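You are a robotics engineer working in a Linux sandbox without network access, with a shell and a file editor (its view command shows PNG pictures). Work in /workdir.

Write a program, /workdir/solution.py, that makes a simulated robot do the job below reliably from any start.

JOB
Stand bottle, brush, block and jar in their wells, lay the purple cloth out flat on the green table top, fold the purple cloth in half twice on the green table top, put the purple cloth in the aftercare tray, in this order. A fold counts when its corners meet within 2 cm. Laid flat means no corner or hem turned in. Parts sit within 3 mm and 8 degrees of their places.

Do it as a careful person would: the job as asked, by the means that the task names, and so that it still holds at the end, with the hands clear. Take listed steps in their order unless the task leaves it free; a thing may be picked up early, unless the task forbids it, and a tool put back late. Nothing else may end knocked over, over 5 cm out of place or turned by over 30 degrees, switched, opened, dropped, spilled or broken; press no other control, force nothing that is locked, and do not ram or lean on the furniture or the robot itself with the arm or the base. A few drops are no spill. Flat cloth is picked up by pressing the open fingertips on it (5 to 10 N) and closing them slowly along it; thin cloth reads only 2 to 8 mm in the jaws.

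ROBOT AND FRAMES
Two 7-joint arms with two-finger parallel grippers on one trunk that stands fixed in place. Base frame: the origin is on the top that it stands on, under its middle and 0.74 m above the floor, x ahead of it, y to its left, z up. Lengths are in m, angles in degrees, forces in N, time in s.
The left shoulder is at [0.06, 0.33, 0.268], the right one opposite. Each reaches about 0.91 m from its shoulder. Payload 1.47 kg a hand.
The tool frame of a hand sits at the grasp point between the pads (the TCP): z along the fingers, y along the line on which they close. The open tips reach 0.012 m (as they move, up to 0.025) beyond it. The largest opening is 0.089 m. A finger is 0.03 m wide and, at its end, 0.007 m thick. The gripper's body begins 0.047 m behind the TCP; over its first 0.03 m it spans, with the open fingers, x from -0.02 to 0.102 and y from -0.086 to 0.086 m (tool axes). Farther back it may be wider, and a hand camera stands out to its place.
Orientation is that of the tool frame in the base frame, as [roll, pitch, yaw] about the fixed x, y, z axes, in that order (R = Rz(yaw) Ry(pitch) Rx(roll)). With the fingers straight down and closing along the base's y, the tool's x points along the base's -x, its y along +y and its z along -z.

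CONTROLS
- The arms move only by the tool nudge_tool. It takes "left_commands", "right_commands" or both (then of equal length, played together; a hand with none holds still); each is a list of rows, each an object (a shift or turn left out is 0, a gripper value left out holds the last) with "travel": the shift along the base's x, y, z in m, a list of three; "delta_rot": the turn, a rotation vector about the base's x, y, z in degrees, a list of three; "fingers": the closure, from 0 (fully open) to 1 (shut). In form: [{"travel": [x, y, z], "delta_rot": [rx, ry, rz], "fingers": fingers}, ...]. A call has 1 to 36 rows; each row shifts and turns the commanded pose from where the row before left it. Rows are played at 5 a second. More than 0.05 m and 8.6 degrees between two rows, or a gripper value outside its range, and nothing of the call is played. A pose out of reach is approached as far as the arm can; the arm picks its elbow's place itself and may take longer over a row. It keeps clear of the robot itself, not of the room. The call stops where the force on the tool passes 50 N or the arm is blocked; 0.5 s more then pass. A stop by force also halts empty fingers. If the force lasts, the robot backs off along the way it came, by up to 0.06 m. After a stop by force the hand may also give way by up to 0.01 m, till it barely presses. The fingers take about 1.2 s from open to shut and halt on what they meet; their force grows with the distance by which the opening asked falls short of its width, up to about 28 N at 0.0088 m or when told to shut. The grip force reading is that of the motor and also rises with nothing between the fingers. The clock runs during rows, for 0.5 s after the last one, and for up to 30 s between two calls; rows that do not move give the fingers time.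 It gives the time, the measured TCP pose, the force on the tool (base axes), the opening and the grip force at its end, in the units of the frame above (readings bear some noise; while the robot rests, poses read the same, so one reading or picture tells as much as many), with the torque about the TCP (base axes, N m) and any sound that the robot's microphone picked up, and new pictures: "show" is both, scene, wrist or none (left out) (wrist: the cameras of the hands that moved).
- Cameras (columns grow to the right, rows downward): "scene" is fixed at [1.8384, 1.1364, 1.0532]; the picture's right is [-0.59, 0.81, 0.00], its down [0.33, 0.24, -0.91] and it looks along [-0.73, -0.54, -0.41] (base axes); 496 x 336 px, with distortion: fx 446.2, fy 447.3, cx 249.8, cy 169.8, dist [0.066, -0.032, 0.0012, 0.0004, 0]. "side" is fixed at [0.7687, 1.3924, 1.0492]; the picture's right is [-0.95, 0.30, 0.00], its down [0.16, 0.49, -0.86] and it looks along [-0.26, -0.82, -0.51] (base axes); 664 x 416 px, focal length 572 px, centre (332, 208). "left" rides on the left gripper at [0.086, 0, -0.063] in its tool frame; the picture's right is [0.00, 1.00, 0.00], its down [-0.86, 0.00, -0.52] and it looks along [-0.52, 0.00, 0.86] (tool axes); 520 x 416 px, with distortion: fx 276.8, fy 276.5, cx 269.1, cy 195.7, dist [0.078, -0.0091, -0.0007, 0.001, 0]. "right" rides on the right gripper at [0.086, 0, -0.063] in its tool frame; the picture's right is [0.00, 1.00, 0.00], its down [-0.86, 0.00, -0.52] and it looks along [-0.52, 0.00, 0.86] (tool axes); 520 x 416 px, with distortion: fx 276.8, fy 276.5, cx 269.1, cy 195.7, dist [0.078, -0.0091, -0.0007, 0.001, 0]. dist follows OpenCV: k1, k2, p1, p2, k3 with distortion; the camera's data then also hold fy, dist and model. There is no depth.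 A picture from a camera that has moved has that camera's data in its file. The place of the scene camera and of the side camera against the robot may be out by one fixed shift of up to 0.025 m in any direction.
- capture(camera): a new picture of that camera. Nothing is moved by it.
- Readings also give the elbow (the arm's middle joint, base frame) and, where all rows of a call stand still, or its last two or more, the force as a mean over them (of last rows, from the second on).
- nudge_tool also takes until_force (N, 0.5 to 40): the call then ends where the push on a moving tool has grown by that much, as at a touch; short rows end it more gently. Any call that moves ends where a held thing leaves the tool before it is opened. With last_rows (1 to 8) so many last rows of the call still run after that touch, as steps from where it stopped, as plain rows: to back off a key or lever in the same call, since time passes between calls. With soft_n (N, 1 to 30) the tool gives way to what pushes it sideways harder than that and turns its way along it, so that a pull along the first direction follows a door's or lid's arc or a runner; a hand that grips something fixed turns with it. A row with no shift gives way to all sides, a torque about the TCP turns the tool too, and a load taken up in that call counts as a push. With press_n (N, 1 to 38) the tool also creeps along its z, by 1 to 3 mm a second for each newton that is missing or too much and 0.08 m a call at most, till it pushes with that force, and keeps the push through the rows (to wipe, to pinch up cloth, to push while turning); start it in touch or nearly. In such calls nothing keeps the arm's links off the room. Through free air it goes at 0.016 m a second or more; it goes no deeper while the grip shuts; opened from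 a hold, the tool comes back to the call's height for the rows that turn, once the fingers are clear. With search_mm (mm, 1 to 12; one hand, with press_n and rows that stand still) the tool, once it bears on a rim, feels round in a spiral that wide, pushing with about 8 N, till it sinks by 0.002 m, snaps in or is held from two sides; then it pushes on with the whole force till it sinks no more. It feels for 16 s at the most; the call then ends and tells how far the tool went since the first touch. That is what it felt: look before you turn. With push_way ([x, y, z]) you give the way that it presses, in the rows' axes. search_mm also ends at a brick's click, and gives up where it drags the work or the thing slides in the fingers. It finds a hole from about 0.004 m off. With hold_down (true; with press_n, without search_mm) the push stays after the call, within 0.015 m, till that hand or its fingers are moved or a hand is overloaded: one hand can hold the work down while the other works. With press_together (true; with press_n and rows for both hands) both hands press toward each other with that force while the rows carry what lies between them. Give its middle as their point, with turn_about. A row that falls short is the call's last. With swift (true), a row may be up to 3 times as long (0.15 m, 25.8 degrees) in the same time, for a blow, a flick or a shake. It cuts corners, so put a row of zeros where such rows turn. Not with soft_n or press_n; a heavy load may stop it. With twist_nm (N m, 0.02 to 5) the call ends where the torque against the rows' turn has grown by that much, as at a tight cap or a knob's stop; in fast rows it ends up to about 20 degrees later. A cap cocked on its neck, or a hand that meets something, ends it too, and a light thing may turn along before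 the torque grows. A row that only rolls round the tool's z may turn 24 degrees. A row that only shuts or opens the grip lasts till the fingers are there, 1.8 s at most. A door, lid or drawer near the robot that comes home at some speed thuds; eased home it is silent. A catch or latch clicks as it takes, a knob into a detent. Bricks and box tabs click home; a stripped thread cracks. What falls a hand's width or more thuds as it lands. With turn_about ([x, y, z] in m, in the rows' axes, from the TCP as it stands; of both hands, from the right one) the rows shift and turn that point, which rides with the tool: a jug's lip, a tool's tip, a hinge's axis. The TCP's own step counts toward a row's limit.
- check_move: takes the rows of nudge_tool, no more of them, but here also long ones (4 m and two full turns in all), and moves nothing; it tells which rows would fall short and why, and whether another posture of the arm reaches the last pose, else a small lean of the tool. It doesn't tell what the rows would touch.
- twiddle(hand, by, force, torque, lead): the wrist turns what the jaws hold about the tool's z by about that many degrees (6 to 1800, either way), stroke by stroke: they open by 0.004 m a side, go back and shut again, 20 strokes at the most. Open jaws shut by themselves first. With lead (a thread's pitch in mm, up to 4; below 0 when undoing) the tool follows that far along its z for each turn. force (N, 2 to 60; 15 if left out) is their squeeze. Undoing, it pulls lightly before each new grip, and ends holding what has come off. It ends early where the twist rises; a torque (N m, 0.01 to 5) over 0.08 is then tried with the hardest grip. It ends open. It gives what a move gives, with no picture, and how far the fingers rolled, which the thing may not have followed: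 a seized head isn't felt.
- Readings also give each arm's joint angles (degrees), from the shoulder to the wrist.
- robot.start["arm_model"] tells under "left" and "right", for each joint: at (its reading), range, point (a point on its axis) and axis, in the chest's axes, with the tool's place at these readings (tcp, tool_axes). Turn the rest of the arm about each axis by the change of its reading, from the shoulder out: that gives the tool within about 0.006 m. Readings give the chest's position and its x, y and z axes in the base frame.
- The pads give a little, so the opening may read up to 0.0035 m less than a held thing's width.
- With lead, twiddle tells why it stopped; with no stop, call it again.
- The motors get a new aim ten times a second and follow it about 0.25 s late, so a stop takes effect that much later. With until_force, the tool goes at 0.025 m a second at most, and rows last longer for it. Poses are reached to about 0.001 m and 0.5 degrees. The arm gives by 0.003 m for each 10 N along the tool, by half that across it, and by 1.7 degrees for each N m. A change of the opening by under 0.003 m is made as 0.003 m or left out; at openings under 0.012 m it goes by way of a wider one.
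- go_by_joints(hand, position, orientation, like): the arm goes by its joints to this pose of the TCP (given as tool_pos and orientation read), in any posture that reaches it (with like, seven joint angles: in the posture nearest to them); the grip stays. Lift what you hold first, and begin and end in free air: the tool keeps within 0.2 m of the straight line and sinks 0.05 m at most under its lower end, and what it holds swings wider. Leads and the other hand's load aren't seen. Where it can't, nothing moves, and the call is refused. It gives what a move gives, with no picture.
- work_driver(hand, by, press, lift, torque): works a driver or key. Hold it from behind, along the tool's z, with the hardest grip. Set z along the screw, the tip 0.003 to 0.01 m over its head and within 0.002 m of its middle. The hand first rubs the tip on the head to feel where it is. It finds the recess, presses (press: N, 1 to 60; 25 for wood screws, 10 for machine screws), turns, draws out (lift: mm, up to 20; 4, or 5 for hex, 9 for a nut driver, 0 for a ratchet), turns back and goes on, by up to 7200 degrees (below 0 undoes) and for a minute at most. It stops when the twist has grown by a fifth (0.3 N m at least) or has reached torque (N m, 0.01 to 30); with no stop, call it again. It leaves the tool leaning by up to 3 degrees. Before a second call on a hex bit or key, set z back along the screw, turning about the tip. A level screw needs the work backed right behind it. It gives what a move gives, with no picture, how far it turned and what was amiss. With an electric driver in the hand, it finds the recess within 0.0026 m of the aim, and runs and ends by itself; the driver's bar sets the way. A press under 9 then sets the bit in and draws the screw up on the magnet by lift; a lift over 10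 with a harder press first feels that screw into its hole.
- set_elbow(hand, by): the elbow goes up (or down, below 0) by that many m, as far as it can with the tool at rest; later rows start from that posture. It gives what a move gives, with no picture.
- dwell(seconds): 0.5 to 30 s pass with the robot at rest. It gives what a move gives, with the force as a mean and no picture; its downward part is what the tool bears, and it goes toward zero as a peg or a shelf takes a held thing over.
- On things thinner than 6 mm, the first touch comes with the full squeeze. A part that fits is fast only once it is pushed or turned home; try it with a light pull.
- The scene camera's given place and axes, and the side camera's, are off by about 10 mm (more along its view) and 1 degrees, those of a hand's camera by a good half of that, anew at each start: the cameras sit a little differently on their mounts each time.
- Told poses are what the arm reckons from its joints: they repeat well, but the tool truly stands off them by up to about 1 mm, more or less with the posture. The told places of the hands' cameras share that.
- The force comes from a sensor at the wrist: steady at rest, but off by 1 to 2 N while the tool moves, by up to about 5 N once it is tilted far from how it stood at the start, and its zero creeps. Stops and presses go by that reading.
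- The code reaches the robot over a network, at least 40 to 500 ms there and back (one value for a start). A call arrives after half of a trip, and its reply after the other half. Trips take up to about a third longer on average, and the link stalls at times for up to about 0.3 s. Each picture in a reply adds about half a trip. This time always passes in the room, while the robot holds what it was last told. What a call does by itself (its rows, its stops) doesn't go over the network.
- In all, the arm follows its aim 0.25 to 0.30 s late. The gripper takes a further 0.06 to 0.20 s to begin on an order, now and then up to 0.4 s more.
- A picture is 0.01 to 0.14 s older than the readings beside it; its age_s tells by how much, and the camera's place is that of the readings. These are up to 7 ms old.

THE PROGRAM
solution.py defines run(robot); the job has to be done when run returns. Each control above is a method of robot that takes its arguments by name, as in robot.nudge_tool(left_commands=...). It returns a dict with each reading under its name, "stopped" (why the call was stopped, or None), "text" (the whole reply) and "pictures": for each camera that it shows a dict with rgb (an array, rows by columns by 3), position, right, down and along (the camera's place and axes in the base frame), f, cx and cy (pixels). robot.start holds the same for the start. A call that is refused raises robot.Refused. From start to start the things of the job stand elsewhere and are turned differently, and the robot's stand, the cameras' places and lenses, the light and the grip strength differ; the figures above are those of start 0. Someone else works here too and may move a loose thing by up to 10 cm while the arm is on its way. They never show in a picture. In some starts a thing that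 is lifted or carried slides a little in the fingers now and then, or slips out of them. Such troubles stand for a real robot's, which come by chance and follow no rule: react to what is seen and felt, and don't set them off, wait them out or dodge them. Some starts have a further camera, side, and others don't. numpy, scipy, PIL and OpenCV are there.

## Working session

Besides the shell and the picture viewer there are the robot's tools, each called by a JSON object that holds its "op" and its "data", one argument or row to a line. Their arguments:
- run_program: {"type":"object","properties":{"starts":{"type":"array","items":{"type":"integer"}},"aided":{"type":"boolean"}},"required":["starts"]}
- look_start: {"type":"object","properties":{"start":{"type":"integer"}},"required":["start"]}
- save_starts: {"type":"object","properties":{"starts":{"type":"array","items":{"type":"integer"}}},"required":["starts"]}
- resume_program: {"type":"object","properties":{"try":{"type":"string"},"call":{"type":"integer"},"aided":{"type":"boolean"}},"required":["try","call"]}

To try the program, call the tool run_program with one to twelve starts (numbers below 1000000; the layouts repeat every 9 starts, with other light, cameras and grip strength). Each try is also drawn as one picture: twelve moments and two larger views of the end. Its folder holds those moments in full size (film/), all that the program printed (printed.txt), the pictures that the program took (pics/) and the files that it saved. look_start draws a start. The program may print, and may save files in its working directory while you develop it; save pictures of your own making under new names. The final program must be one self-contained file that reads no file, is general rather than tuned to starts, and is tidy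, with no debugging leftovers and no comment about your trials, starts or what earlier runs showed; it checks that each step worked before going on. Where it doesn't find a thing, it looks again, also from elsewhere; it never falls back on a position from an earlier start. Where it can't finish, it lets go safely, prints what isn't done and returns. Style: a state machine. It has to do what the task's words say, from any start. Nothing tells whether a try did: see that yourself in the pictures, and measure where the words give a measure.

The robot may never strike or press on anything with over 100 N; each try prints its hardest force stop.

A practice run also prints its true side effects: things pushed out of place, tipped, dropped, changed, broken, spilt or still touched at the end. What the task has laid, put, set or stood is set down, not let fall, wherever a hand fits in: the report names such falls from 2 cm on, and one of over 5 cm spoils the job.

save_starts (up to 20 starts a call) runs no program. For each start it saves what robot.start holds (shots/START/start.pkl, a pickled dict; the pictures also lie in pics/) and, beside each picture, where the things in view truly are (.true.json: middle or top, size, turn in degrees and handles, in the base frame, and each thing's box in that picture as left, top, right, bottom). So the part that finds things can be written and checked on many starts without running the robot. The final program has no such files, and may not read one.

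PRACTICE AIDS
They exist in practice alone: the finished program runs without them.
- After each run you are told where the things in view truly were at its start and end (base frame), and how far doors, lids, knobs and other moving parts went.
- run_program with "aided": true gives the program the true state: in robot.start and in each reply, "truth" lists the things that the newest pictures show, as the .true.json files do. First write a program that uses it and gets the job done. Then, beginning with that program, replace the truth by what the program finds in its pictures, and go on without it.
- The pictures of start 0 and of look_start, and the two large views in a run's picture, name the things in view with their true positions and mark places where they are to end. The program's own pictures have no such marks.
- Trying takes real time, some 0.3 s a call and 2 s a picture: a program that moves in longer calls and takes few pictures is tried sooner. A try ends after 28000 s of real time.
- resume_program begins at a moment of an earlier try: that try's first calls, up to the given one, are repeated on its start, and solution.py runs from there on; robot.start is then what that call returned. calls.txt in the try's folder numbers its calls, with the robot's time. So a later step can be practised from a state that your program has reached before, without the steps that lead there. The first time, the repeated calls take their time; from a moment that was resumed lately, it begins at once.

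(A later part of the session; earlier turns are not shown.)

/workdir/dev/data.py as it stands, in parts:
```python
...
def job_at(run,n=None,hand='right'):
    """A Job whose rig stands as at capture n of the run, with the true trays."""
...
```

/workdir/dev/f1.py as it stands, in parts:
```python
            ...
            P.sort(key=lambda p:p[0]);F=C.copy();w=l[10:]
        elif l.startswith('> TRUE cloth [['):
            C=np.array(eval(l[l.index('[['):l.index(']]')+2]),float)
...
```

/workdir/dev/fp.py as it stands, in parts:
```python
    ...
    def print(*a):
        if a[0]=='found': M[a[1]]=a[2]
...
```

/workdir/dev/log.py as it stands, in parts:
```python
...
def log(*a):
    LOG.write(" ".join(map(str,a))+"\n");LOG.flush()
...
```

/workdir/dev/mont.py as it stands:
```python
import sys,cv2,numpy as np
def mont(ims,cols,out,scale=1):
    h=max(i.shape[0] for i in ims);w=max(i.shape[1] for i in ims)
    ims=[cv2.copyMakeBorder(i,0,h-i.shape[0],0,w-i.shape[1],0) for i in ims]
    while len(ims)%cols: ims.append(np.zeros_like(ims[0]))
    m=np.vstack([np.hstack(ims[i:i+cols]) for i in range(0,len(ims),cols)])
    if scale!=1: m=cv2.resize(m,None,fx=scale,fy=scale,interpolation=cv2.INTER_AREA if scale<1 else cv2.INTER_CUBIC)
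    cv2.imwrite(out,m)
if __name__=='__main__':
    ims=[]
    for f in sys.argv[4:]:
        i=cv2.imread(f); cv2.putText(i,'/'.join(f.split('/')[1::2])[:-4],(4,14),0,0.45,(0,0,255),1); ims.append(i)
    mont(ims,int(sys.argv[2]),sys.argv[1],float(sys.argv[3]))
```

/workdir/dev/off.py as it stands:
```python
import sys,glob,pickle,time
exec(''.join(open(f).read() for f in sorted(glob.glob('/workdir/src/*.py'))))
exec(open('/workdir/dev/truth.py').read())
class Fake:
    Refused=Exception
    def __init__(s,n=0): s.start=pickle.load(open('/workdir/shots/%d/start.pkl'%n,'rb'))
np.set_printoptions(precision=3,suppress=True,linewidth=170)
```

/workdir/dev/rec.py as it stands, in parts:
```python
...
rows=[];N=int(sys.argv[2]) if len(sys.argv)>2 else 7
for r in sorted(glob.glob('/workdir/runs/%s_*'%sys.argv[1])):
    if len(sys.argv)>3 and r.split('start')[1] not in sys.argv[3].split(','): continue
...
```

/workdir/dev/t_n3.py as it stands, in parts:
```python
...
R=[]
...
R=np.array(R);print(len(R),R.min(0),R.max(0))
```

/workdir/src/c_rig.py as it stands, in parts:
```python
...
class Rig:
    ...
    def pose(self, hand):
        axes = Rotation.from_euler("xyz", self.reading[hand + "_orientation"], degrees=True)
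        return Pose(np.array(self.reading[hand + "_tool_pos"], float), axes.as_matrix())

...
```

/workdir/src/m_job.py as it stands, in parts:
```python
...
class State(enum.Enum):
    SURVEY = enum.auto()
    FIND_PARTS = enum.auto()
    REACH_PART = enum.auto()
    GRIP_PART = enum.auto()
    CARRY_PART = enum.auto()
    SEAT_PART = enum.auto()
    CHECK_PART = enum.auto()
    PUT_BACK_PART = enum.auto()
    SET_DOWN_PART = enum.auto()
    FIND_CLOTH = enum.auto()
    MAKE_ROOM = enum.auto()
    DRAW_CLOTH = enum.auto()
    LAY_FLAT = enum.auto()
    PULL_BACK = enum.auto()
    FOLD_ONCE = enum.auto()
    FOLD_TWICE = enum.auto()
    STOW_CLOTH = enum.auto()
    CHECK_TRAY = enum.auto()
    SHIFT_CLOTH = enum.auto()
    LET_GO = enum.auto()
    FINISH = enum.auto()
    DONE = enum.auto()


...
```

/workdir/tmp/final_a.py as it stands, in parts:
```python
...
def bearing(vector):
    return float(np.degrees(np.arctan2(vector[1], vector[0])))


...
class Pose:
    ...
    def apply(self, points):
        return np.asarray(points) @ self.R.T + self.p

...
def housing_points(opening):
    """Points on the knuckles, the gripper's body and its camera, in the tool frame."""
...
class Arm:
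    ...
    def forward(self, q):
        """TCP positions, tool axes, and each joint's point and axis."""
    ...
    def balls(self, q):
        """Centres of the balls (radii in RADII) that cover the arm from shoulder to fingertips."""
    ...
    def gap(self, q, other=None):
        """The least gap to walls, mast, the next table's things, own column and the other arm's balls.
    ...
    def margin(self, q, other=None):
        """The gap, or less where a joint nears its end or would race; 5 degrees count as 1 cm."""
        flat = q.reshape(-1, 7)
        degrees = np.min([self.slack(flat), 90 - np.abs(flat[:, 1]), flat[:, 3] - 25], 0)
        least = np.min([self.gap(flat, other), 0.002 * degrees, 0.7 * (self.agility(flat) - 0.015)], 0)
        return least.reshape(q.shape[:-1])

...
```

View /workdir/runs/108_start118/film/11_174s.png

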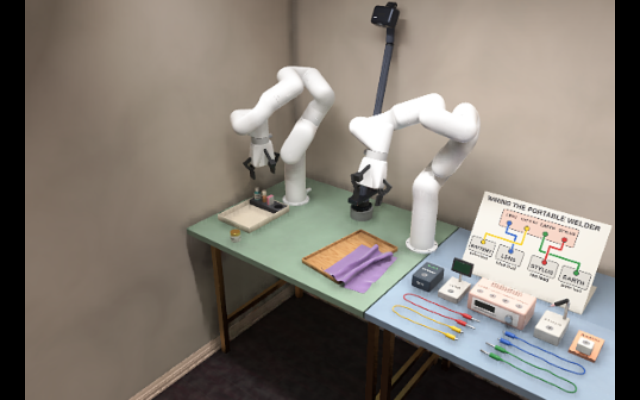

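```bash
cd /workdir && cat > tmp/t1.py <<'EOF'
exec(open('/workdir/dev/data.py').read())
j=job_at('108_start118');arm=j.rig.arms['right']
print(arm.range.tolist(), arm.shoulder)
def show(q,w):
    q=np.array([q],float);c=arm.balls(q)[0];p,R=arm.forward(q)[:2];pose=Pose(p[0],R[0])
    hp=pose.apply(housing_points(w))
    d=np.linalg.norm(hp-arm.shoulder,axis=1)
    print(q[0].tolist(),'margin %.3f gap %.3f'%(arm.margin(q)[0],arm.gap(q)[0]),'p',p[0].round(3),'yaw %.0f'%(bearing(R[0][:,0])+180),'hand-shoulder %.3f'%d.min(),hp[d.argmin()].round(3),'col %.3f'%np.linalg.norm((hp-arm.shoulder)[:,:2],axis=1).min())
    own=np.linalg.norm(c[7:]-arm.shoulder,axis=1)-arm.RADII[7:]-0.07
    print('    own',own.round(3))
    print('    col',(np.linalg.norm((c[7:]-arm.shoulder)[:,:2],axis=1)-arm.RADII[7:]-0.048).round(3))
show([-60, -20, 35, 166, -159, -32, 46],0.038)
show([-49, -37, 21, 157, -166, -58, 51],0.038)
show([-58, -31, 33, 149, -164, -61, 69],0.088)
show([-59, -31, 34, 148, -164, -61, 71],0.088)
EOF
python3 tmp/t1.py; grep -h "blocked" runs/0{48,49,52,62,75}*/log.txt | grep -v "^>" | cut -c1-250 | awk '!s[$6$7$8]++' | head -20
```

```text
[[-175.0, 175.0], [-116.0, 118.0], [-175.0, 175.0], [-3.0, 181.0], [-175.0, 175.0], [-95.0, 178.0], [-175.0, 175.0]] [ 0.06  -0.33   0.268]
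[-60.0, -20.0, 35.0, 166.0, -159.0, -32.0, 46.0] margin 0.019 gap 0.019 p [ 0.196 -0.365  0.06 ] yaw 269 hand-shoulder 0.109 [ 0.146 -0.328  0.2  ] col 0.070
    own [0.08  0.087 0.085 0.025 0.036 0.045 0.096 0.099 0.156 0.086 0.155]
    col [0.068 0.105 0.103 0.046 0.046 0.037 0.047 0.069 0.126 0.019 0.067]
[-49.0, -37.0, 21.0, 157.0, -166.0, -58.0, 51.0] margin 0.007 gap 0.007 p [ 0.196 -0.367  0.171] yaw 270 hand-shoulder 0.085 [ 0.126 -0.356  0.222] col 0.071
    own [0.12  0.133 0.136 0.07  0.034 0.015 0.033 0.048 0.108 0.007 0.076]
    col [0.042 0.106 0.107 0.045 0.046 0.036 0.047 0.068 0.126 0.02  0.068]
[-58.0, -31.0, 33.0, 149.0, -164.0, -61.0, 69.0] margin 0.022 gap 0.029 p [ 0.225 -0.366  0.185] yaw 254 hand-shoulder 0.086 [ 0.142 -0.35   0.252] col 0.084
    own [0.155 0.173 0.174 0.111 0.073 0.051 0.059 0.101 0.138 0.029 0.093]
    col [0.086 0.148 0.146 0.086 0.083 0.071 0.078 0.123 0.158 0.048 0.095]
[-59.0, -31.0, 34.0, 148.0, -164.0, -61.0, 71.0] margin 0.022 gap 0.034 p [ 0.23  -0.368  0.188] yaw 252 hand-shoulder 0.090 [ 0.147 -0.349  0.254] col 0.089
    own [0.16  0.178 0.179 0.115 0.078 0.056 0.064 0.108 0.142 0.034 0.096]
    col [0.089 0.151 0.149 0.09  0.087 0.075 0.083 0.129 0.163 0.054 0.101]
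  #19 347s nudge  l p[0.2582, -0.0278, 0.0694] F[-0.3, 0.1, 0.0] w0.0156 q[70, 0, -11, 155, -23, 10, 170] r p[0.2587, -0.1329, 0.0687] F[0.0, -0.2, -0.1] w0.0156 q[55, -28, -24, 180, -35, 11, 154] STOP stopped in row 11 (right hand): the arm was bloc
  #13 28s go_by  r p[0.5439, -0.1346, 0.356] F[-0.8, -1.9, -0.5] w0.0889 q[71, -27, -43, 134, -71, 29, -63] STOP stopped (right hand): the arm was blocked (forearm on something outside) 
  #24 71s go_by  r p[0.4596, -0.2441, 0.3356] F[-0.5, -0.7, -1.4] w0.0888 q[75, -31, -34, 129, 125, -48, 87] STOP stopped (right hand): the arm was blocked 
  #25 73s go_by  r p[0.4701, -0.2425, 0.3397] F[-0.4, -0.6, -1.3] w0.0888 q[76, -31, -35, 129, 122, -46, 84] STOP stopped (right hand): the arm was blocked (forearm on something outside) 
  #102 255s go_by  r p[0.3342, -0.2415, 0.2145] F[0.6, 0.5, 0.3] w0.0884 q[49, -28, -29, 141, -10, 77, 103] STOP stopped (right hand): the arm was blocked (forearm on something outside) 
  #104 260s go_by  r p[0.4368, -0.2093, 0.3454] F[-0.2, 0.4, -0.1] w0.0884 q[-21, -54, 56, 149, -36, 42, 97] STOP stopped (right hand): the arm was blocked (upper arm on something outside) 
  #118 297s go_by  r p[0.3514, -0.2338, 0.2269] F[0.3, 0.1, 0.4] w0.0884 q[52, -29, -33, 139, -8, 75, 107] STOP stopped (right hand): the arm was blocked (forearm on something outside) 
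  #143 351s go_by  r p[0.3259, -0.25, 0.208] F[0.3, 0.3, 0.2] w0.0884 q[46, -28, -29, 142, -7, 77, 104] STOP stopped (right hand): the arm was blocked (forearm on something outside) 
  #157 388s go_by  r p[0.3307, -0.2652, 0.2057] F[0.4, 0.3, 0.4] w0.0884 q[50, -28, -30, 142, -15, 78, 90] STOP stopped (right hand): the arm was blocked (forearm on something outside) 
  #159 394s go_by  r p[0.4084, -0.286, 0.3309] F[-0.1, 1.0, 0.3] w0.0884 q[-24, -55, 48, 148, -16, 54, 49] STOP stopped (right hand): the arm was blocked (upper arm on something outside) 
  #173 431s go_by  r p[0.3337, -0.2511, 0.2083] F[0.7, 0.4, 0.5] w0.0884 q[54, -28, -36, 140, -11, 78, 112] STOP stopped (right hand): the arm was blocked (forearm on something outside) 
  #123 278s go_by  r p[0.3485, -0.2479, 0.225] F[-0.8, 0.3, -0.5] w0.0890 q[48, -29, -28, 140, -12, 76, 111] STOP stopped (right hand): the arm was blocked (forearm on something outside) 
  #125 285s go_by  r p[0.4754, -0.1621, 0.3812] F[-0.9, -4.4, 1.3] w0.0890 q[-32, -61, 64, 148, -73, 28, 112] STOP stopped (right hand): the arm was blocked (upper arm on something outside) 
  #163 377s go_by  r p[0.3476, -0.264, 0.2336] F[-0.8, 0.2, -0.6] w0.0883 q[51, -30, -29, 139, -18, 80, 106] STOP stopped (right hand): the arm was blocked (forearm on something outside) 
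  #177 415s go_by  r p[0.327, -0.2514, 0.209] F[-0.8, 0.4, -0.7] w0.0883 q[47, -29, -28, 142, -10, 78, 118] STOP stopped (right hand): the arm was blocked (forearm on something outside) 
  #191 447s go_by  r p[0.2304, -0.3194, 0.1769] F[1.0, -0.9, 1.0] w0.0883 q[68, 66, -121, 157, 47, 128, -101] STOP stopped (right hand): the arm was blocked 
  #199 470s go_by  r p[0.362, 0.0423, 0.3911] F[1.4, -3.1, 2.1] w0.0883 q[2, -46, 43, 148, -48, 0, 109] STOP stopped (right hand): the arm was blocked 
  #207 489s go_by  r p[0.4641, -0.076, 0.384] F[0.4, -3.7, 2.1] w0.0883 q[-28, -58, 53, 146, -73, 1, 129] STOP stopped (right hand): the arm was blocked (upper arm on something outside) 
  #215 504s go_by  r p[0.3915, 0.0008, 0.3876] F[1.0, -3.2, 2.2] w0.0883 q[1, -46, 44, 146, -63, 15, 81] STOP stopped (right hand): the arm was blocked 
  #101 276s go_by  r p[0.3709, -0.2713, 0.236] F[0.2, -0.2, 0.1] w0.0389 q[42, -30, -27, 140, -13, 73, -59] STOP stopped (right hand): the arm was blocked (forearm on something outside) 
```

```bash
cd /workdir && for f in runs/*/log.txt; do awk -v f=$f '/^STATE/{s=$2} /FAULT/{fl=1} /STOP.*held thing left/{ if(!fl) print f, s, substr($0,1,170)}' $f; done | awk '{print}' | cut -c1-230 | tail -40; echo; grep -l "STATE FOLD_TWICE" runs/*/log.txt | wc -l; grep -h "> centring\|> band" runs/108_start1{19,24,25,10,22}/log.txt | head -30
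```

```text
runs/008_start0/log.txt    #14 196s nudge  l p[0.4494, 0.2915, 0.0654] F[-0.4, -0.1, 0.1] w0.0028 q[33, 3, -27, 145, 2, 33, 4] r p[0.4469, 0.1009, 0.0669] F[0.3, 0.0, -0.3] w0.0007 q[13, 40, 42, 
runs/009_start0/log.txt    #14 197s nudge  l p[0.4478, 0.2914, 0.0703] F[-0.5, 0.1, 0.3] w0.0007 q[33, 2, -27, 145, 1, 34, 5] r p[0.4487, 0.0923, 0.0682] F[0.1, -0.3, -0.2] w0.0023 q[11, 40, 44, 
runs/010_start0/log.txt    #11 210s nudge  l p[0.4483, 0.2892, 0.0709] F[-0.3, -0.3, 0.1] w0.0000 q[33, 2, -27, 144, 1, 34, 5] r p[0.4494, 0.1079, 0.0735] F[-0.1, 0.1, 0.1] w0.0023 q[13, 41, 44, 
runs/017_start0/log.txt    #17 242s nudge  l p[0.2631, -0.008, 0.3043] F[-0.3, -0.3, 0.0] w0.0023 q[6, 44, 81, 80, 158, -91, 2] r p[0.3007, -0.261, 0.3029] F[0.3, -0.3, -0.2] w0.0000 q[31, -28, -
runs/045_start0/log.txt    #10 352s nudge {'press_n': 18, 'push_way': [0, 0, -1]} l p[0.3685, -0.1388, -0.0059] F[-1.2, 1.6, 7.5] w0.0741 q[54, 35, 4, 112, -30, 28, -97] r p[0.4858, -0.1374, 0.02
runs/045_start0/log.txt    #13 353s nudge  l p[0.3681, -0.1353, 0.0492] F[-0.6, 0.5, 0.1] w0.0396 q[52, 28, 8, 114, -26, 35, -101] r p[0.4838, -0.136, 0.0736] F[0.1, -0.2, 0.2] w0.0384 q[1, 21, 2
runs/062_start32/log.txt CARRY_PART   #23 52s nudge  r p[0.2799, -0.3222, 0.0982] F[0.0, -0.9, 0.2] w0.0182 q[9, -26, -5, 163, -5, 58, -6] STOP stopped in row 9 (right hand): the held thing left the tool 
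runs/071_start39/log.txt CARRY_PART   #75 193s nudge  r p[0.3812, -0.2383, 0.0908] F[-0.1, -0.4, 0.1] w0.0293 q[-101, -49, 93, 130, -122, -63, 79] STOP stopped in row 6 (right hand): the held thing left the
runs/074_start47/log.txt CARRY_PART   #60 130s nudge  r p[0.3073, -0.2441, 0.0959] F[0.8, 0.3, -0.1] w0.0176 q[-82, -37, 81, 145, -132, -53, 44] STOP stopped in row 6 (right hand): the held thing left the t
runs/078_start65/log.txt CARRY_PART   #170 368s nudge  r p[0.304, -0.2584, 0.0954] F[-0.5, -0.1, 0.1] w0.0177 q[-84, -36, 80, 146, -133, -53, 42] STOP stopped in row 7 (right hand): the held thing left the 
runs/078_start66/log.txt CARRY_PART   #22 43s nudge  r p[0.3882, -0.3281, 0.0959] F[0.0, -0.1, 0.2] w0.0185 q[-56, -26, 59, 154, 33, 44, -83] STOP stopped in row 9 (right hand): the held thing left the tool
runs/078_start66/log.txt CARRY_PART   #139 299s nudge  r p[0.4828, -0.1533, 0.09] F[-0.1, -0.2, 0.0] w0.0288 q[-114, -62, 104, 97, -118, -74, 98] STOP stopped in row 5 (right hand): the held thing left the 
runs/078_start68/log.txt CARRY_PART   #22 53s nudge  r p[0.2621, -0.119, 0.0986] F[-0.2, 0.1, -0.1] w0.0181 q[28, -12, 14, 151, 12, 55, 18] STOP stopped in row 1 (right hand): the held thing left the tool 
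runs/081_start74/log.txt CARRY_PART   #76 184s nudge  r p[0.4412, -0.1125, 0.089] F[0.4, -0.3, 0.3] w0.0293 q[-102, -66, 98, 104, -112, -77, 100] STOP stopped in row 5 (right hand): the held thing left the 
runs/081_start74/log.txt SHIFT_CLOTH   #188 420s nudge  r p[0.5207, -0.0852, 0.0458] F[0.2, -0.2, -0.1] w0.0695 q[154, -44, -120, 113, -49, 53, 60] STOP stopped in row 4 (right hand): the held thing left the
runs/081_start75/log.txt CARRY_PART   #73 145s nudge  r p[0.3644, -0.2525, 0.0911] F[0.0, -0.1, -0.1] w0.0283 q[-99, -46, 91, 135, -124, -60, 77] STOP stopped in row 7 (right hand): the held thing left the 
runs/081_start75/log.txt SHIFT_CLOTH   #185 369s nudge  r p[0.5192, -0.0632, 0.046] F[-0.1, 0.5, 0.0] w0.0704 q[7, 29, 24, 114, -17, 41, 42] STOP stopped in row 4 (right hand): the held thing left the tool 
runs/081_start78/log.txt LET_GO   #107 253s nudge  l p[0.3009, 0.2151, 0.0411] F[0.1, 0.1, 0.3] w0.0000 q[40, -16, -17, 170, -10, 26, 32] STOP stopped in row 1 (left hand): the held thing left the tool 
runs/085_start86/log.txt SHIFT_CLOTH   #184 404s nudge  r p[0.5161, -0.0732, 0.0551] F[-0.4, -0.3, -0.2] w0.0699 q[6, 26, 24, 115, -16, 42, 40] STOP stopped in row 5 (right hand): the held thing left the too
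runs/090_start101/log.txt CARRY_PART   #38 72s nudge  r p[0.2567, -0.1749, 0.1039] F[0.0, -0.5, 0.3] w0.0101 q[55, -5, 4, 148, 156, -37, 100] STOP stopped in row 5 (right hand): the held thing left the tool 
runs/090_start101/log.txt CARRY_PART   #96 206s nudge  r p[0.318, -0.2182, 0.0962] F[0.4, 0.3, 0.4] w0.0175 q[-83, -37, 86, 140, -132, -54, 45] STOP stopped in row 5 (right hand): the held thing left the too
runs/090_start101/log.txt CARRY_PART   #154 328s nudge  r p[0.4419, -0.1131, 0.0907] F[0.4, 0.0, 0.2] w0.0285 q[-104, -61, 102, 104, -116, -73, 103] STOP stopped in row 5 (right hand): the held thing left th
runs/090_start93/log.txt CARRY_PART   #74 174s nudge  r p[0.4797, -0.1567, 0.0913] F[-0.2, 0.0, -0.3] w0.0288 q[-113, -62, 103, 99, -117, -74, 96] STOP stopped in row 5 (right hand): the held thing left the
runs/090_start97/log.txt SHIFT_CLOTH   #178 392s nudge  r p[0.5219, -0.0938, 0.0491] F[-0.7, 0.4, -0.7] w0.0688 q[152, -44, -119, 114, -49, 54, 59] STOP stopped in row 4 (right hand): the held thing left the
runs/099_start103/log.txt SHIFT_CLOTH   #171 390s nudge  r p[0.523, -0.0741, 0.0479] F[-0.3, 0.1, -0.2] w0.0688 q[61, 31, -34, 113, 26, 43, 11] STOP stopped in row 4 (right hand): the held thing left the tool
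runs/099_start104/log.txt LAY_FLAT   #175 399s nudge  l p[0.3045, 0.0059, 0.3012] F[-0.2, 0.0, 0.2] w0.0022 q[-84, -5, 123, 102, 21, 98, 127] r p[0.3047, -0.2293, 0.3021] F[-0.5, 0.4, 0.8] w0.0000 q[36, -1
runs/099_start112/log.txt CARRY_PART   #73 176s nudge  r p[0.4296, -0.1523, 0.0888] F[0.4, -0.5, -0.3] w0.0293 q[-104, -56, 101, 111, -120, -69, 100] STOP stopped in row 1 (right hand): the held thing left t
runs/108_start124/log.txt CARRY_PART   #79 166s nudge  r p[0.3969, -0.2211, 0.0911] F[0.2, 0.1, 0.7] w0.0285 q[-104, -43, 101, 124, -129, -58, 86] STOP stopped in row 6 (right hand): the held thing left the 

89
> band (np.float64(-0.13848147096021296), np.float64(0.1384154423032768))
> centring left [ 0.2715 -0.1282  0.    ] -3.301432846808394e-05
> band (np.float64(-0.13846924959681642), np.float64(0.13730991941774448))
> centring right [ 0.4912 -0.1394  0.    ] -0.000579665089535969
> band (np.float64(-0.1386702391557033), np.float64(0.13615826995673677))
> centring left [ 0.2766 -0.145   0.    ] -0.0012559845994832702
> band (np.float64(-0.13980559017691488), np.float64(0.14095125023941435))
> centring right [ 0.4952 -0.1432  0.    ] 0.0005728300312497353
> band (np.float64(-0.1344399486457546), np.float64(0.13938216072931464))
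> centring left [ 0.2792 -0.1323  0.    ] 0.0024711060417800246
> band (np.float64(-0.13899900593877884), np.float64(0.14248588048365088))
> centring right [ 0.4979 -0.132   0.    ] 0.0017434372724360186
> band (np.float64(-0.13465205017482212), np.float64(0.1372214362151392))
> centring left [ 0.2726 -0.1266  0.    ] 0.001284693020158531
> band (np.float64(-0.13934864329431929), np.float64(0.14201841340684304))
> centring right [ 0.4908 -0.1349  0.    ] 0.001334885056261878
> band (np.float64(-0.13591754221397273), np.float64(0.13924116143386825))
> centring left [ 0.2773 -0.1116  0.    ] 0.0016618096099477592
> band (np.float64(-0.13927915798558863), np.float64(0.14111819323602592))
> centring right [ 0.4961 -0.1123  0.    ] 0.0009195176252186493
```

```bash
cd /workdir && for r in 104 103 102 101 100; do python3 dev/sum.py $r | grep -v "^  " | cut -c1-120; done | head -60; cat dev/trace.py dev/truth.py dev/sw1.py
```

```text
104_start104 L5 
103_start104 L5 
102_start104 L5 
101_start104 L5 
100_start104 L5 
# dev wrapper: logs states, prints and calls into log.txt
import builtins,traceback
np.set_printoptions(precision=4,suppress=True,linewidth=200)
def print(*a,**k): log('>',*a)
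_step=Job.step
def step(self,state):
    self.rig.robot.tag=state.name;t=time.process_time()
    log('STATE',state.name,self.rig.reading.get('time_s'),'n',self.rig.robot.n)
    if state.name in PAR.get('stop',()): return State.DONE
    r=_step(self,state)
    T=self.rig.robot.truth;c=T and tr_get(T,'purple cloth')
    if c and state.name in('FIND_CLOTH','CHECK_TRAY'):
        C=np.array(c['own_corners']);D=np.linalg.norm(C[:,None]-C,axis=-1)
        log('> TRUE cloth',(C*1000).round().astype(int).tolist(),'dist',(D[np.triu_indices(4,1)]*1000).round().astype(int).tolist(),{k:v for k,v in c.items() if 'open' in k})
    if time.process_time()-t>3: log('  cpu %.1f'%(time.process_time()-t))
    return r
Job.step=step
def run(robot):
    try: Job(Logged(robot)).run()
    except Exception: log(traceback.format_exc())
_seat=Scene.well_in_view
def well_in_view(self,view,part,held):
    r=_seat(self,view,part,held);T=LOGGED[0].truth
    if T and tr_pose(T,part.name) and tr_pose(T,'aftercare tray'):
        t=tr_pose(T,part.name).p-part.seat(tr_pose(T,'aftercare tray')).p
        log('> TRUE',part.name,'err of held-seat (mm)',(1e3*((held.p-r.p)-t)).round(1))
    return r
Scene.well_in_view=well_in_view
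LOGGED=[]
def run(robot):
    try: LOGGED.append(Logged(robot));j=Job(LOGGED[0]);j.steps_done=PAR.get('folds',-1)+1;j.run()
    except Exception: log(traceback.format_exc())
_play=Rig.play
def play(self,rows,**o):
    r=_play(self,rows,**o)
    if self.robot.tag in PAR.get('film',()) and min(self.pose(h).p[2] for h in rows)<PAR.get('filmz',0.1):
        for h in rows: self.robot.capture(camera=h)
        c=self.robot.truth and tr_get(self.robot.truth,'purple cloth')
        if c: log('  corners',(np.array(c['own_corners'])*1000).round().astype(int).tolist())
    return r
Rig.play=play
def run(robot):
    try:
        LOGGED.append(Logged(robot));j=Job(LOGGED[0]);j.steps_done=PAR.get('folds',-1)+1
        if 'begin' not in PAR: return j.run()
        d=pickle.load(open('/workdir/tmp/prep_%s.pkl'%__import__('re').search(r'start(\d+)',__import__('os').getcwd())[1],'rb'))
        for h in HANDS: j.rig.cameras[h].mount,j.rig.cameras[h].tint=d[h][:2];j.rig.cameras[h].seat=Pose(*d[h][4:])
        j.scene.board=Pose(*d['left'][2:4]);j.scene.tray=Pose(*d['right'][2:4]);j.scene.edge=0.544
        T=LOGGED[0].truth or []
        j.scene.tray=tr_pose(T,'aftercare tray') or j.scene.tray;j.scene.board=tr_pose(T,'wooden tray') or j.scene.board
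        if 'PART' not in PAR['begin']: j.scene.seated=set(PARTS);j.expected=np.array(PAR.get('at',(0.36,-0.11,0)))
        state=State[PAR['begin']]
        while state is not State.DONE: state=j.step(state)
    except Exception: log(traceback.format_exc())
NAMES={'bottle':'chain wash bottle','brush':'chain brush','block':'buffing block','jar':'polish jar'}
def tr_get(truth,name):
    for t in truth:
        if t['name']==name and 'centre' in t: return t
def tr_pose(truth,name):
    t=tr_get(truth,NAMES.get(name,name))
    if t is None: return None
    return Pose(np.array([*t['centre'][:2],t['foot_top_z'][0]]),turn(UP,t['yaw']-90))
def corners(robot,tag):
    robot.capture(camera='scene')
    c=tr_get(robot.truth,'purple cloth');C=np.array(c['own_corners']);D=np.linalg.norm(C[:,None]-C,axis=-1)
    log('> C',tag,(C*1000).round().astype(int).tolist(),(np.sort(D[np.triu_indices(4,1)])[:2]*1000).round().astype(int).tolist())
OLD=[(-0.215, 0.145, 12), (-0.21, 0.128, 18), (-0.15, 0.106, 24), (-0.075, 0.062, 25),(-0.012, 0.016, 25), (0, 0.005, 25)]
B1=[(-0.215,0.145,12),(-0.215,0.136,20),(-0.135,0.112,24),(-0.07,0.064,25),(-0.032,0.032,25),(-0.012,0.016,25),(-0.004,0.009,25),(0,0.005,25)]
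B2=[(-0.215,0.145,12),(-0.215,0.136,20),(-0.16,0.118,24),(-0.105,0.086,25),(-0.06,0.053,25),(-0.03,0.03,25),(-0.012,0.016,25),(-0.004,0.009,25),(0,0.005,25)]
S1=[(-0.215,0.145,12),(-0.215,0.13,18),(-0.12,0.106,24),(-0.065,0.062,25),(-0.012, 0.016, 25), (0, 0.005, 25)]
def run(robot):
    try:
        robot=Logged(robot);rig=Rig(robot)
        L,R=(rig.aim[h].apply(TIP*UP) for h in HANDS);mid=(L+R)/2;span=np.linalg.norm(R-L)
        first='left' if L[0]<R[0] else 'right'
        crease=np.array([0.544-0.012-CLOTH_SIDE/2,mid[1]+0.105,0]);aim0=dict(rig.aim)
        def paths(bars):
            return min(ways_to_hold(bars,(first,)),key=lambda p:sum(np.linalg.norm(aim0[h].turn_to(p[h][0])) for h in HANDS))
        start=wrap(bearing(R-L),180)
        for name,prof,speed in PAR['V']:
            prof=globals()[prof] if isinstance(prof,str) else prof
            p=paths([(at_height(mid,0.15),start,0,span)]+[(crease+(0,y,z),0,r,span) for y,z,r in prof])
            k=2 if name=='CTRL' else 3
            rig.move({h:p[h][:k] for h in HANDS},0.1,rest=2)
            if k==3: corners(robot,'   hang')
            rig.move({h:p[h][k:] for h in HANDS},speed,rest=2,**({'swift':True} if speed>0.25 else {}))
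            corners(robot,name)
            p=paths([(crease+(0,-0.03,0.05),0,15,span),(crease+(0,-0.08,0.13),0,5,span)])
            rig.move({h:p[h] for h in HANDS},0.1,rest=2)
    except Exception: log(traceback.format_exc())
def rows(self,paths,speed,_rows=Rig.rows):
    if speed<1: return _rows(self,paths,speed)
    return {h:[{'travel':(b.p-a.p).tolist(),'delta_rot':a.turn_to(b).tolist()} for a,b in zip([self.aim[h]]+p,p)] for h,p in paths.items()}
Rig.rows=rows
```

```bash
cd /workdir && for r in 090 099 ; do python3 dev/sum.py $r | grep -v "^  " | sed 's/S.*f\.M/M/' | cut -c1-120; done; for s in 119 124 125 117; do echo $s; grep "TRUE cloth \[\[" runs/108_start$s/log.txt | tail -6 | cut -c14-170; done; cat dev/sub.py
```

```text
090_start100 L1 MD.L.P.1.h.(6)2.h.(14)Tc(13)!
090_start101 L2 MD.L.P.1.h.(3)2.h.(13)Tc(11)!
090_start105 L6 M.MD.L.P.1.h.(6)2.h.(11)Tc(8)!
090_start107 L8 M.MD.L.P.1.h.(5)2.h.(15)Tc(14)!
090_start114 L6 M.MD.L.P.1.h.(6)2.h.h.(11)Tc(9)!
090_start93 L3 MD.L.P.1.h.(6)2.h.(11)Tc(10)!
090_start94 L4 MD.L.P.1.h.(5)2.h.(13)Tc(14)!
090_start95 L5 MD.L.P.1.h.(6)2.h.(13)Tc(11)!
090_start96 L6 M.MD.L.P.1.h.(5)2.h.h.(16)Tc(13)!
090_start97 L7 MD.L.P.1.hX.(23)2.h.(25)Tc(11)!
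090_start98 L8 M.MD.L.P.1.h.(9)2.h.(10)Tc(9)!
090_start99 L0 MD.L.P.L.P.1.h.(24)2.h.(23)Tc(10)!
099_start102 L3 MD.L.P.1.h.(5)2.h.(9)Tc(9)!
099_start103 L4 MD.L.P.1.h.(7)2.h.(10)Tc(12)!
099_start104 L5 MD.L.P.1.L.P.LX.LX.LX.LX.LX(248)!
099_start106 L7 MD.L.P.1.h.(8)2.h.h.(11)Tc(9)!
099_start108 L0 MD.L.P.1.h.(3)2.h.(11)Tc(12)!
099_start109 L1 MD.L.P.1.h.(6)2.h.(11)Tc(10)!
099_start110 L2 SfrgsrgsfXfXfXfXfX!
099_start111 L3 MD.L.P.1.h.(6)2.h.(11)Tc(9)!
099_start112 L4 MD.L.P.1.h.(4)2.h.(13)Tc(17)!
099_start113 L5 MD.L.P.1.h.(7)2.h.(9)Tc(10)!
099_start115 L7 MD.L.P.1.h.(7)2.h.(15)Tc(10)!
099_start116 L8 M.MD.L.P.1.h.(7)2.h.(7)Tc(29)!
119
[[516, -278, 1], [527, -6, 2], [248, 11, 1], [238, -265, 3]] dist [272, 394, 278, 280, 388, 276] {'lies_open': 1.0}
[[538, -153, 3], [535, -147, 1], [255, -152, 1], [259, -153, 5]] dist [7, 283, 279, 280, 276, 6] {'lies_open': 0.53}
[[566, -152, -2], [561, -147, -6], [284, -153, 1], [288, -153, 6]] dist [8, 282, 278, 277, 273, 6] {'lies_open': 0.52}
[[282, -159, 1], [298, -156, 7], [291, -156, 1], [296, -156, 3]] dist [17, 9, 14, 9, 4, 5] {'lies_open': 0.27}
[[409, -145, 1], [424, -143, 7], [418, -142, 1], [423, -143, 3]] dist [16, 9, 14, 9, 4, 5] {'lies_open': 0.27}
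[[318, -317, 5], [322, -335, 11], [320, -330, 5], [319, -333, 6]] dist [19, 13, 16, 8, 6, 3] {'lies_open': 0.27}
124
[[274, -160, 5], [553, -161, 5], [557, -161, -2], [277, -158, 1]] dist [279, 283, 5, 8, 276, 280] {'lies_open': 0.53}
[[272, -163, 3], [265, -161, 4], [273, -165, 7], [277, -159, 1]] dist [7, 5, 7, 9, 13, 9] {'lies_open': 0.27}
[[416, -164, 3], [409, -162, 4], [419, -166, 7], [421, -160, 1]] dist [7, 5, 7, 11, 13, 9] {'lies_open': 0.28}
[[340, -268, 2], [341, -265, 2], [336, -274, 11], [345, -270, 1]] dist [3, 12, 5, 14, 6, 14] {'lies_open': 0.24}
[[341, -331, 7], [343, -330, 9], [339, -343, 10], [347, -331, 5]] dist [3, 13, 6, 14, 6, 15] {'lies_open': 0.27}
[[341, -331, 7], [343, -330, 9], [339, -343, 10], [347, -331, 5]] dist [3, 13, 6, 14, 6, 15] {'lies_open': 0.27}
125
[[250, -268, 4], [526, -268, 1], [527, 9, 1], [250, 6, 2]] dist [276, 392, 274, 277, 389, 277] {'lies_open': 1.0}
[[254, -147, 6], [531, -146, 3], [535, -147, 1], [255, -142, 1]] dist [277, 281, 7, 5, 276, 280] {'lies_open': 0.52}
[[277, -147, 6], [554, -145, 3], [557, -146, -1], [278, -141, 1]] dist [277, 280, 8, 5, 276, 279] {'lies_open': 0.53}
[[262, -143, 3], [258, -146, 5], [267, -151, 6], [268, -139, 1]] dist [5, 10, 7, 10, 13, 13] {'lies_open': 0.28}
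[[413, -154, 3], [410, -157, 5], [419, -161, 6], [419, -149, 1]] dist [5, 10, 8, 10, 13, 13] {'lies_open': 0.28}
[[276, -327, 7], [273, -327, 9], [269, -336, 10], [280, -331, 5]] dist [4, 12, 6, 10, 9, 13] {'lies_open': 0.27}
117
[[228, -259, 1], [501, -274, 9], [518, -3, 9], [249, 13, 1]] dist [274, 387, 273, 272, 382, 270] {'lies_open': 1.0}
[[253, -150, 2], [528, -145, 15], [532, -147, 1], [258, -145, 1]] dist [275, 279, 7, 15, 270, 274] {'lies_open': 0.53}
[[275, -148, 2], [548, -145, 14], [553, -147, 0], [280, -144, 1]] dist [273, 278, 6, 15, 268, 273] {'lies_open': 0.53}
[[273, -149, 2], [274, -141, 4], [285, -146, 14], [279, -144, 1]] dist [8, 17, 8, 16, 7, 14] {'lies_open': 0.28}
[[409, -149, 2], [410, -141, 4], [421, -146, 13], [415, -144, 1]] dist [8, 17, 8, 15, 7, 14] {'lies_open': 0.28}
[[312, -327, 6], [320, -326, 7], [311, -342, 15], [321, -332, 5]] dist [8, 18, 10, 20, 6, 17] {'lies_open': 0.26}
def sub(p,*pairs):
    p='/workdir/src/'+p;s=open(p).read()
    for a,b in pairs:
        assert s.count(a)==1,(p,s.count(a),a)
        s=s.replace(a,b)
    open(p,'w').write(s)
def between(p,a,b,new):
    p='/workdir/src/'+p;s=open(p).read();i=s.index(a);j=len(s) if b is None else s.index(b,i)
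    open(p,'w').write(s[:i]+new+s[j:])
```

```bash
cd /workdir && cat > dev/st.py <<'EOF'
# st.py RUN... : corner offsets (mm) after fold 1, fold 2 and in the tray; order near-bottom, near-top, far-bottom, far-top
import sys,glob,numpy as np
np.set_printoptions(linewidth=200,precision=1,suppress=True)
A=[]
for run in sys.argv[1:]:
  for r in sorted(glob.glob('/workdir/runs/%s_*'%run)):
    last=None;S={}
    txt=open(r+'/log.txt').read()
    if 'FAULT FOLD' in txt or 'FAULT LAY' in txt: continue
    for l in txt.split('\n'):
        if l.startswith('> TRUE cloth [['): last=np.array(eval(l[l.index('[['):l.index(']]')+2]),float)
        elif l.startswith('STATE') and last is not None: S[l.split()[1]]=last
    if not all(k in S for k in('FOLD_ONCE','FOLD_TWICE','STOW_CLOTH','FINISH')): continue
    F=S['FOLD_ONCE'];m=F.mean(0)
    pick=lambda sx,sy:int(np.argmax((F-m)@[sx,sy,0]))
    o=[pick(-1,-1),pick(-1,1),pick(1,-1),pick(1,1)]
    s,p,t=(S[k][o] for k in('FOLD_TWICE','STOW_CLOTH','FINISH'))
    tt=(t-t[0])[:,[1,0,2]]*(-1,1,1)
    sp=lambda c:np.linalg.norm(c[:,None]-c,axis=-1).max()
    f=lambda c:' '.join('%3d,%3d,%2d'%tuple(x) for x in c)
    print(r.split('/')[-1].ljust(13),'strip',f([s[1]-s[0],s[3]-s[2]]),'| pk',f((p-p[0])[1:]),'%2d'%sp(p),'| tray',f(tt[1:]),'%2d'%sp(t))
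    A.append(np.r_[s[1]-s[0],s[3]-s[2],(p-p[0])[1:].ravel(),tt[1:].ravel()])
A=np.array(A);print('median',np.median(A,0));print('sd    ',A.std(0))
EOF
python3 dev/st.py 090 099 108
```

```text
090_start100  strip   3,  3,-4   1,  3,-3 | pk   2,  6,-4  -7, 12, 0   2, 11, 2 13 | tray   2,  6,-3  -6, 12, 1   2, 11, 3 13
090_start101  strip   1,  2,-2  -1,  1,-3 | pk   1,  3,-2  -6,  2, 1   7,  1, 4 13 | tray   1,  3,-2  -5,  2, 2   6,  1, 3 11
090_start105  strip   3,  3,-2   3,  2,-5 | pk   5,  3,-2  -6,  2, 1   4,  0, 3 11 | tray   3,  3,-2  -3,  3, 2   5,  1, 3  8
090_start107  strip   2,  2,-4   2,  2,-4 | pk   2,  3,-2 -11,  9, 1  -3,  9, 4 14 | tray   2,  3,-2  -7, 12, 2   2,  8, 3 14
090_start114  strip   2,  5,-3   0,  0,-4 | pk   4,  5,-3  -6,  6, 1   3,  3, 3 10 | tray   3,  5,-3  -4,  6, 1   5,  4, 2  9
090_start93   strip   3,  4,-4   0,  0,-2 | pk   2,  5,-2  -7,  2, 2   4,  0, 3 11 | tray   2,  5,-2  -3,  3, 2   7,  0, 3 10
090_start94   strip   4,  3,-2   2,  4,-3 | pk   3,  4,-2  -7, 11, 1  -2, 11, 5 13 | tray   2,  4,-2  -5, 13, 1   2, 11, 4 13
090_start95   strip   3,  4,-3   3,  1,-3 | pk   3,  7,-2  -9,  9, 2  -1,  6, 4 12 | tray   1,  6,-2  -6,  9, 2   3,  4, 3 11
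090_start96   strip   3,  4,-2   0,  1,-3 | pk   0,  7,-2 -11, 11, 3   1,  8, 3 15 | tray   3,  6,-2  -6, 11, 3   5,  8, 3 12
090_start97   strip  16, 16,-3   1,  0,-7 | pk  17, 16,-3  -4,  2, 0   7, -1, 5 25 | tray   2,  3,-3  -3,  2, 1   7, -1, 3 10
090_start98   strip   1,  8,-5   1,  1,-3 | pk   1,  7,-2  -6,  3, 1   4,  3, 3 10 | tray   2,  7,-2  -5,  5, 2   4,  3, 3  9
090_start99   strip  17, 17, 0   3,  2,-5 | pk  15, 17, 0  -4,  7, 5   6,  6, 8 22 | tray   4,  5,-2  -3,  8, 2   6,  7, 4 10
099_start102  strip   2,  2,-4   3, -2,-4 | pk   1,  3,-2  -6,  7, 2   2,  4, 4  9 | tray   1,  4,-2  -4,  8, 2   4,  5, 3  9
099_start103  strip   5,  2,-3   4, -3,-5 | pk   7,  2,-2   3,  5, 2   9,  3, 4 10 | tray   6,  4,-3   1,  5, 1  12,  0, 2 12
099_start106  strip   4,  5,-5   3,  1,-6 | pk   4,  6,-3  -5,  3, 1   5,  0, 3 10 | tray   3,  5,-3  -3,  3, 1   6,  2, 3  9
099_start108  strip   2,  0,-2   0,  0,-3 | pk   3,  3,-2  -4, 10, 2   5,  7, 3 10 | tray   4,  2,-2  -4, 10, 2   4,  8, 3 12
099_start109  strip   2,  3,-4   2,  0,-6 | pk   5,  3,-3  -4,  8, 1   7,  5, 2 11 | tray   4,  3,-3  -3,  8, 2   6,  5, 2  9
099_start111  strip   1,  5,-3   3, -2,-4 | pk   2,  4,-2   2, -2, 1   7, -4, 3 10 | tray   2,  4,-2   0, -1, 1   6, -3, 3  9
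099_start112  strip   2,  3,-2   1,  0,-3 | pk   2,  4,-2   5,  1, 2  12,  0, 5 13 | tray   1,  3,-2   8,  0, 2  16, -1, 4 16
099_start113  strip   1,  3,-3   4, -2,-5 | pk   2,  4,-2  -3,  7, 1   5,  3, 3  9 | tray   3,  3,-2  -4,  7, 1   5,  4, 3  9
099_start115  strip   5,  1,-5   4,  1,-6 | pk   7,  1,-3  -7,  4, 1   0,  3, 3 14 | tray   6,  3,-2  -3,  4, 2   6,  2, 3  9
099_start116  strip   2,  2,-6   4, -1,-4 | pk   2,  3,-3   3,  2, 1   4, -1, 3  7 | tray   3,  3,-3  21,-11, 0  24,-16, 3 29
108_start119  strip  -4,  0,-5  -5,  5,-4 | pk  -5,  1,-2 -14, -2,-2   1,  0, 4 16 | tray  -3,  1,-1 -16, -1,-1   2,  3, 5 19
108_start124  strip   3,  2,-4   4,  0,-7 | pk   5,  4,-2  -7,  2, 1   3, -2, 4 12 | tray   0,  6,-2  -1,  2, 2  12, -2, 3 15
108_start125  strip   1,  6,-5   3, -1,-4 | pk   6,  5,-2  -3, -3, 2   6, -7, 3 13 | tray   4,  4,-2   0, -3, 2   9, -7, 3 13
median [ 2.  3. -3.  2.  0. -4.  3.  4. -2. -6.  4.  1.  4.  3.  3.  2.  4. -2. -3.  5.  2.  6.  3.  3.]
sd     [4.2 4.  1.4 2.  1.8 1.3 4.3 3.8 0.7 4.4 4.2 1.2 3.4 4.4 1.2 1.8 1.4 0.5 6.2 5.4 0.8 4.8 5.7 0.6]
```

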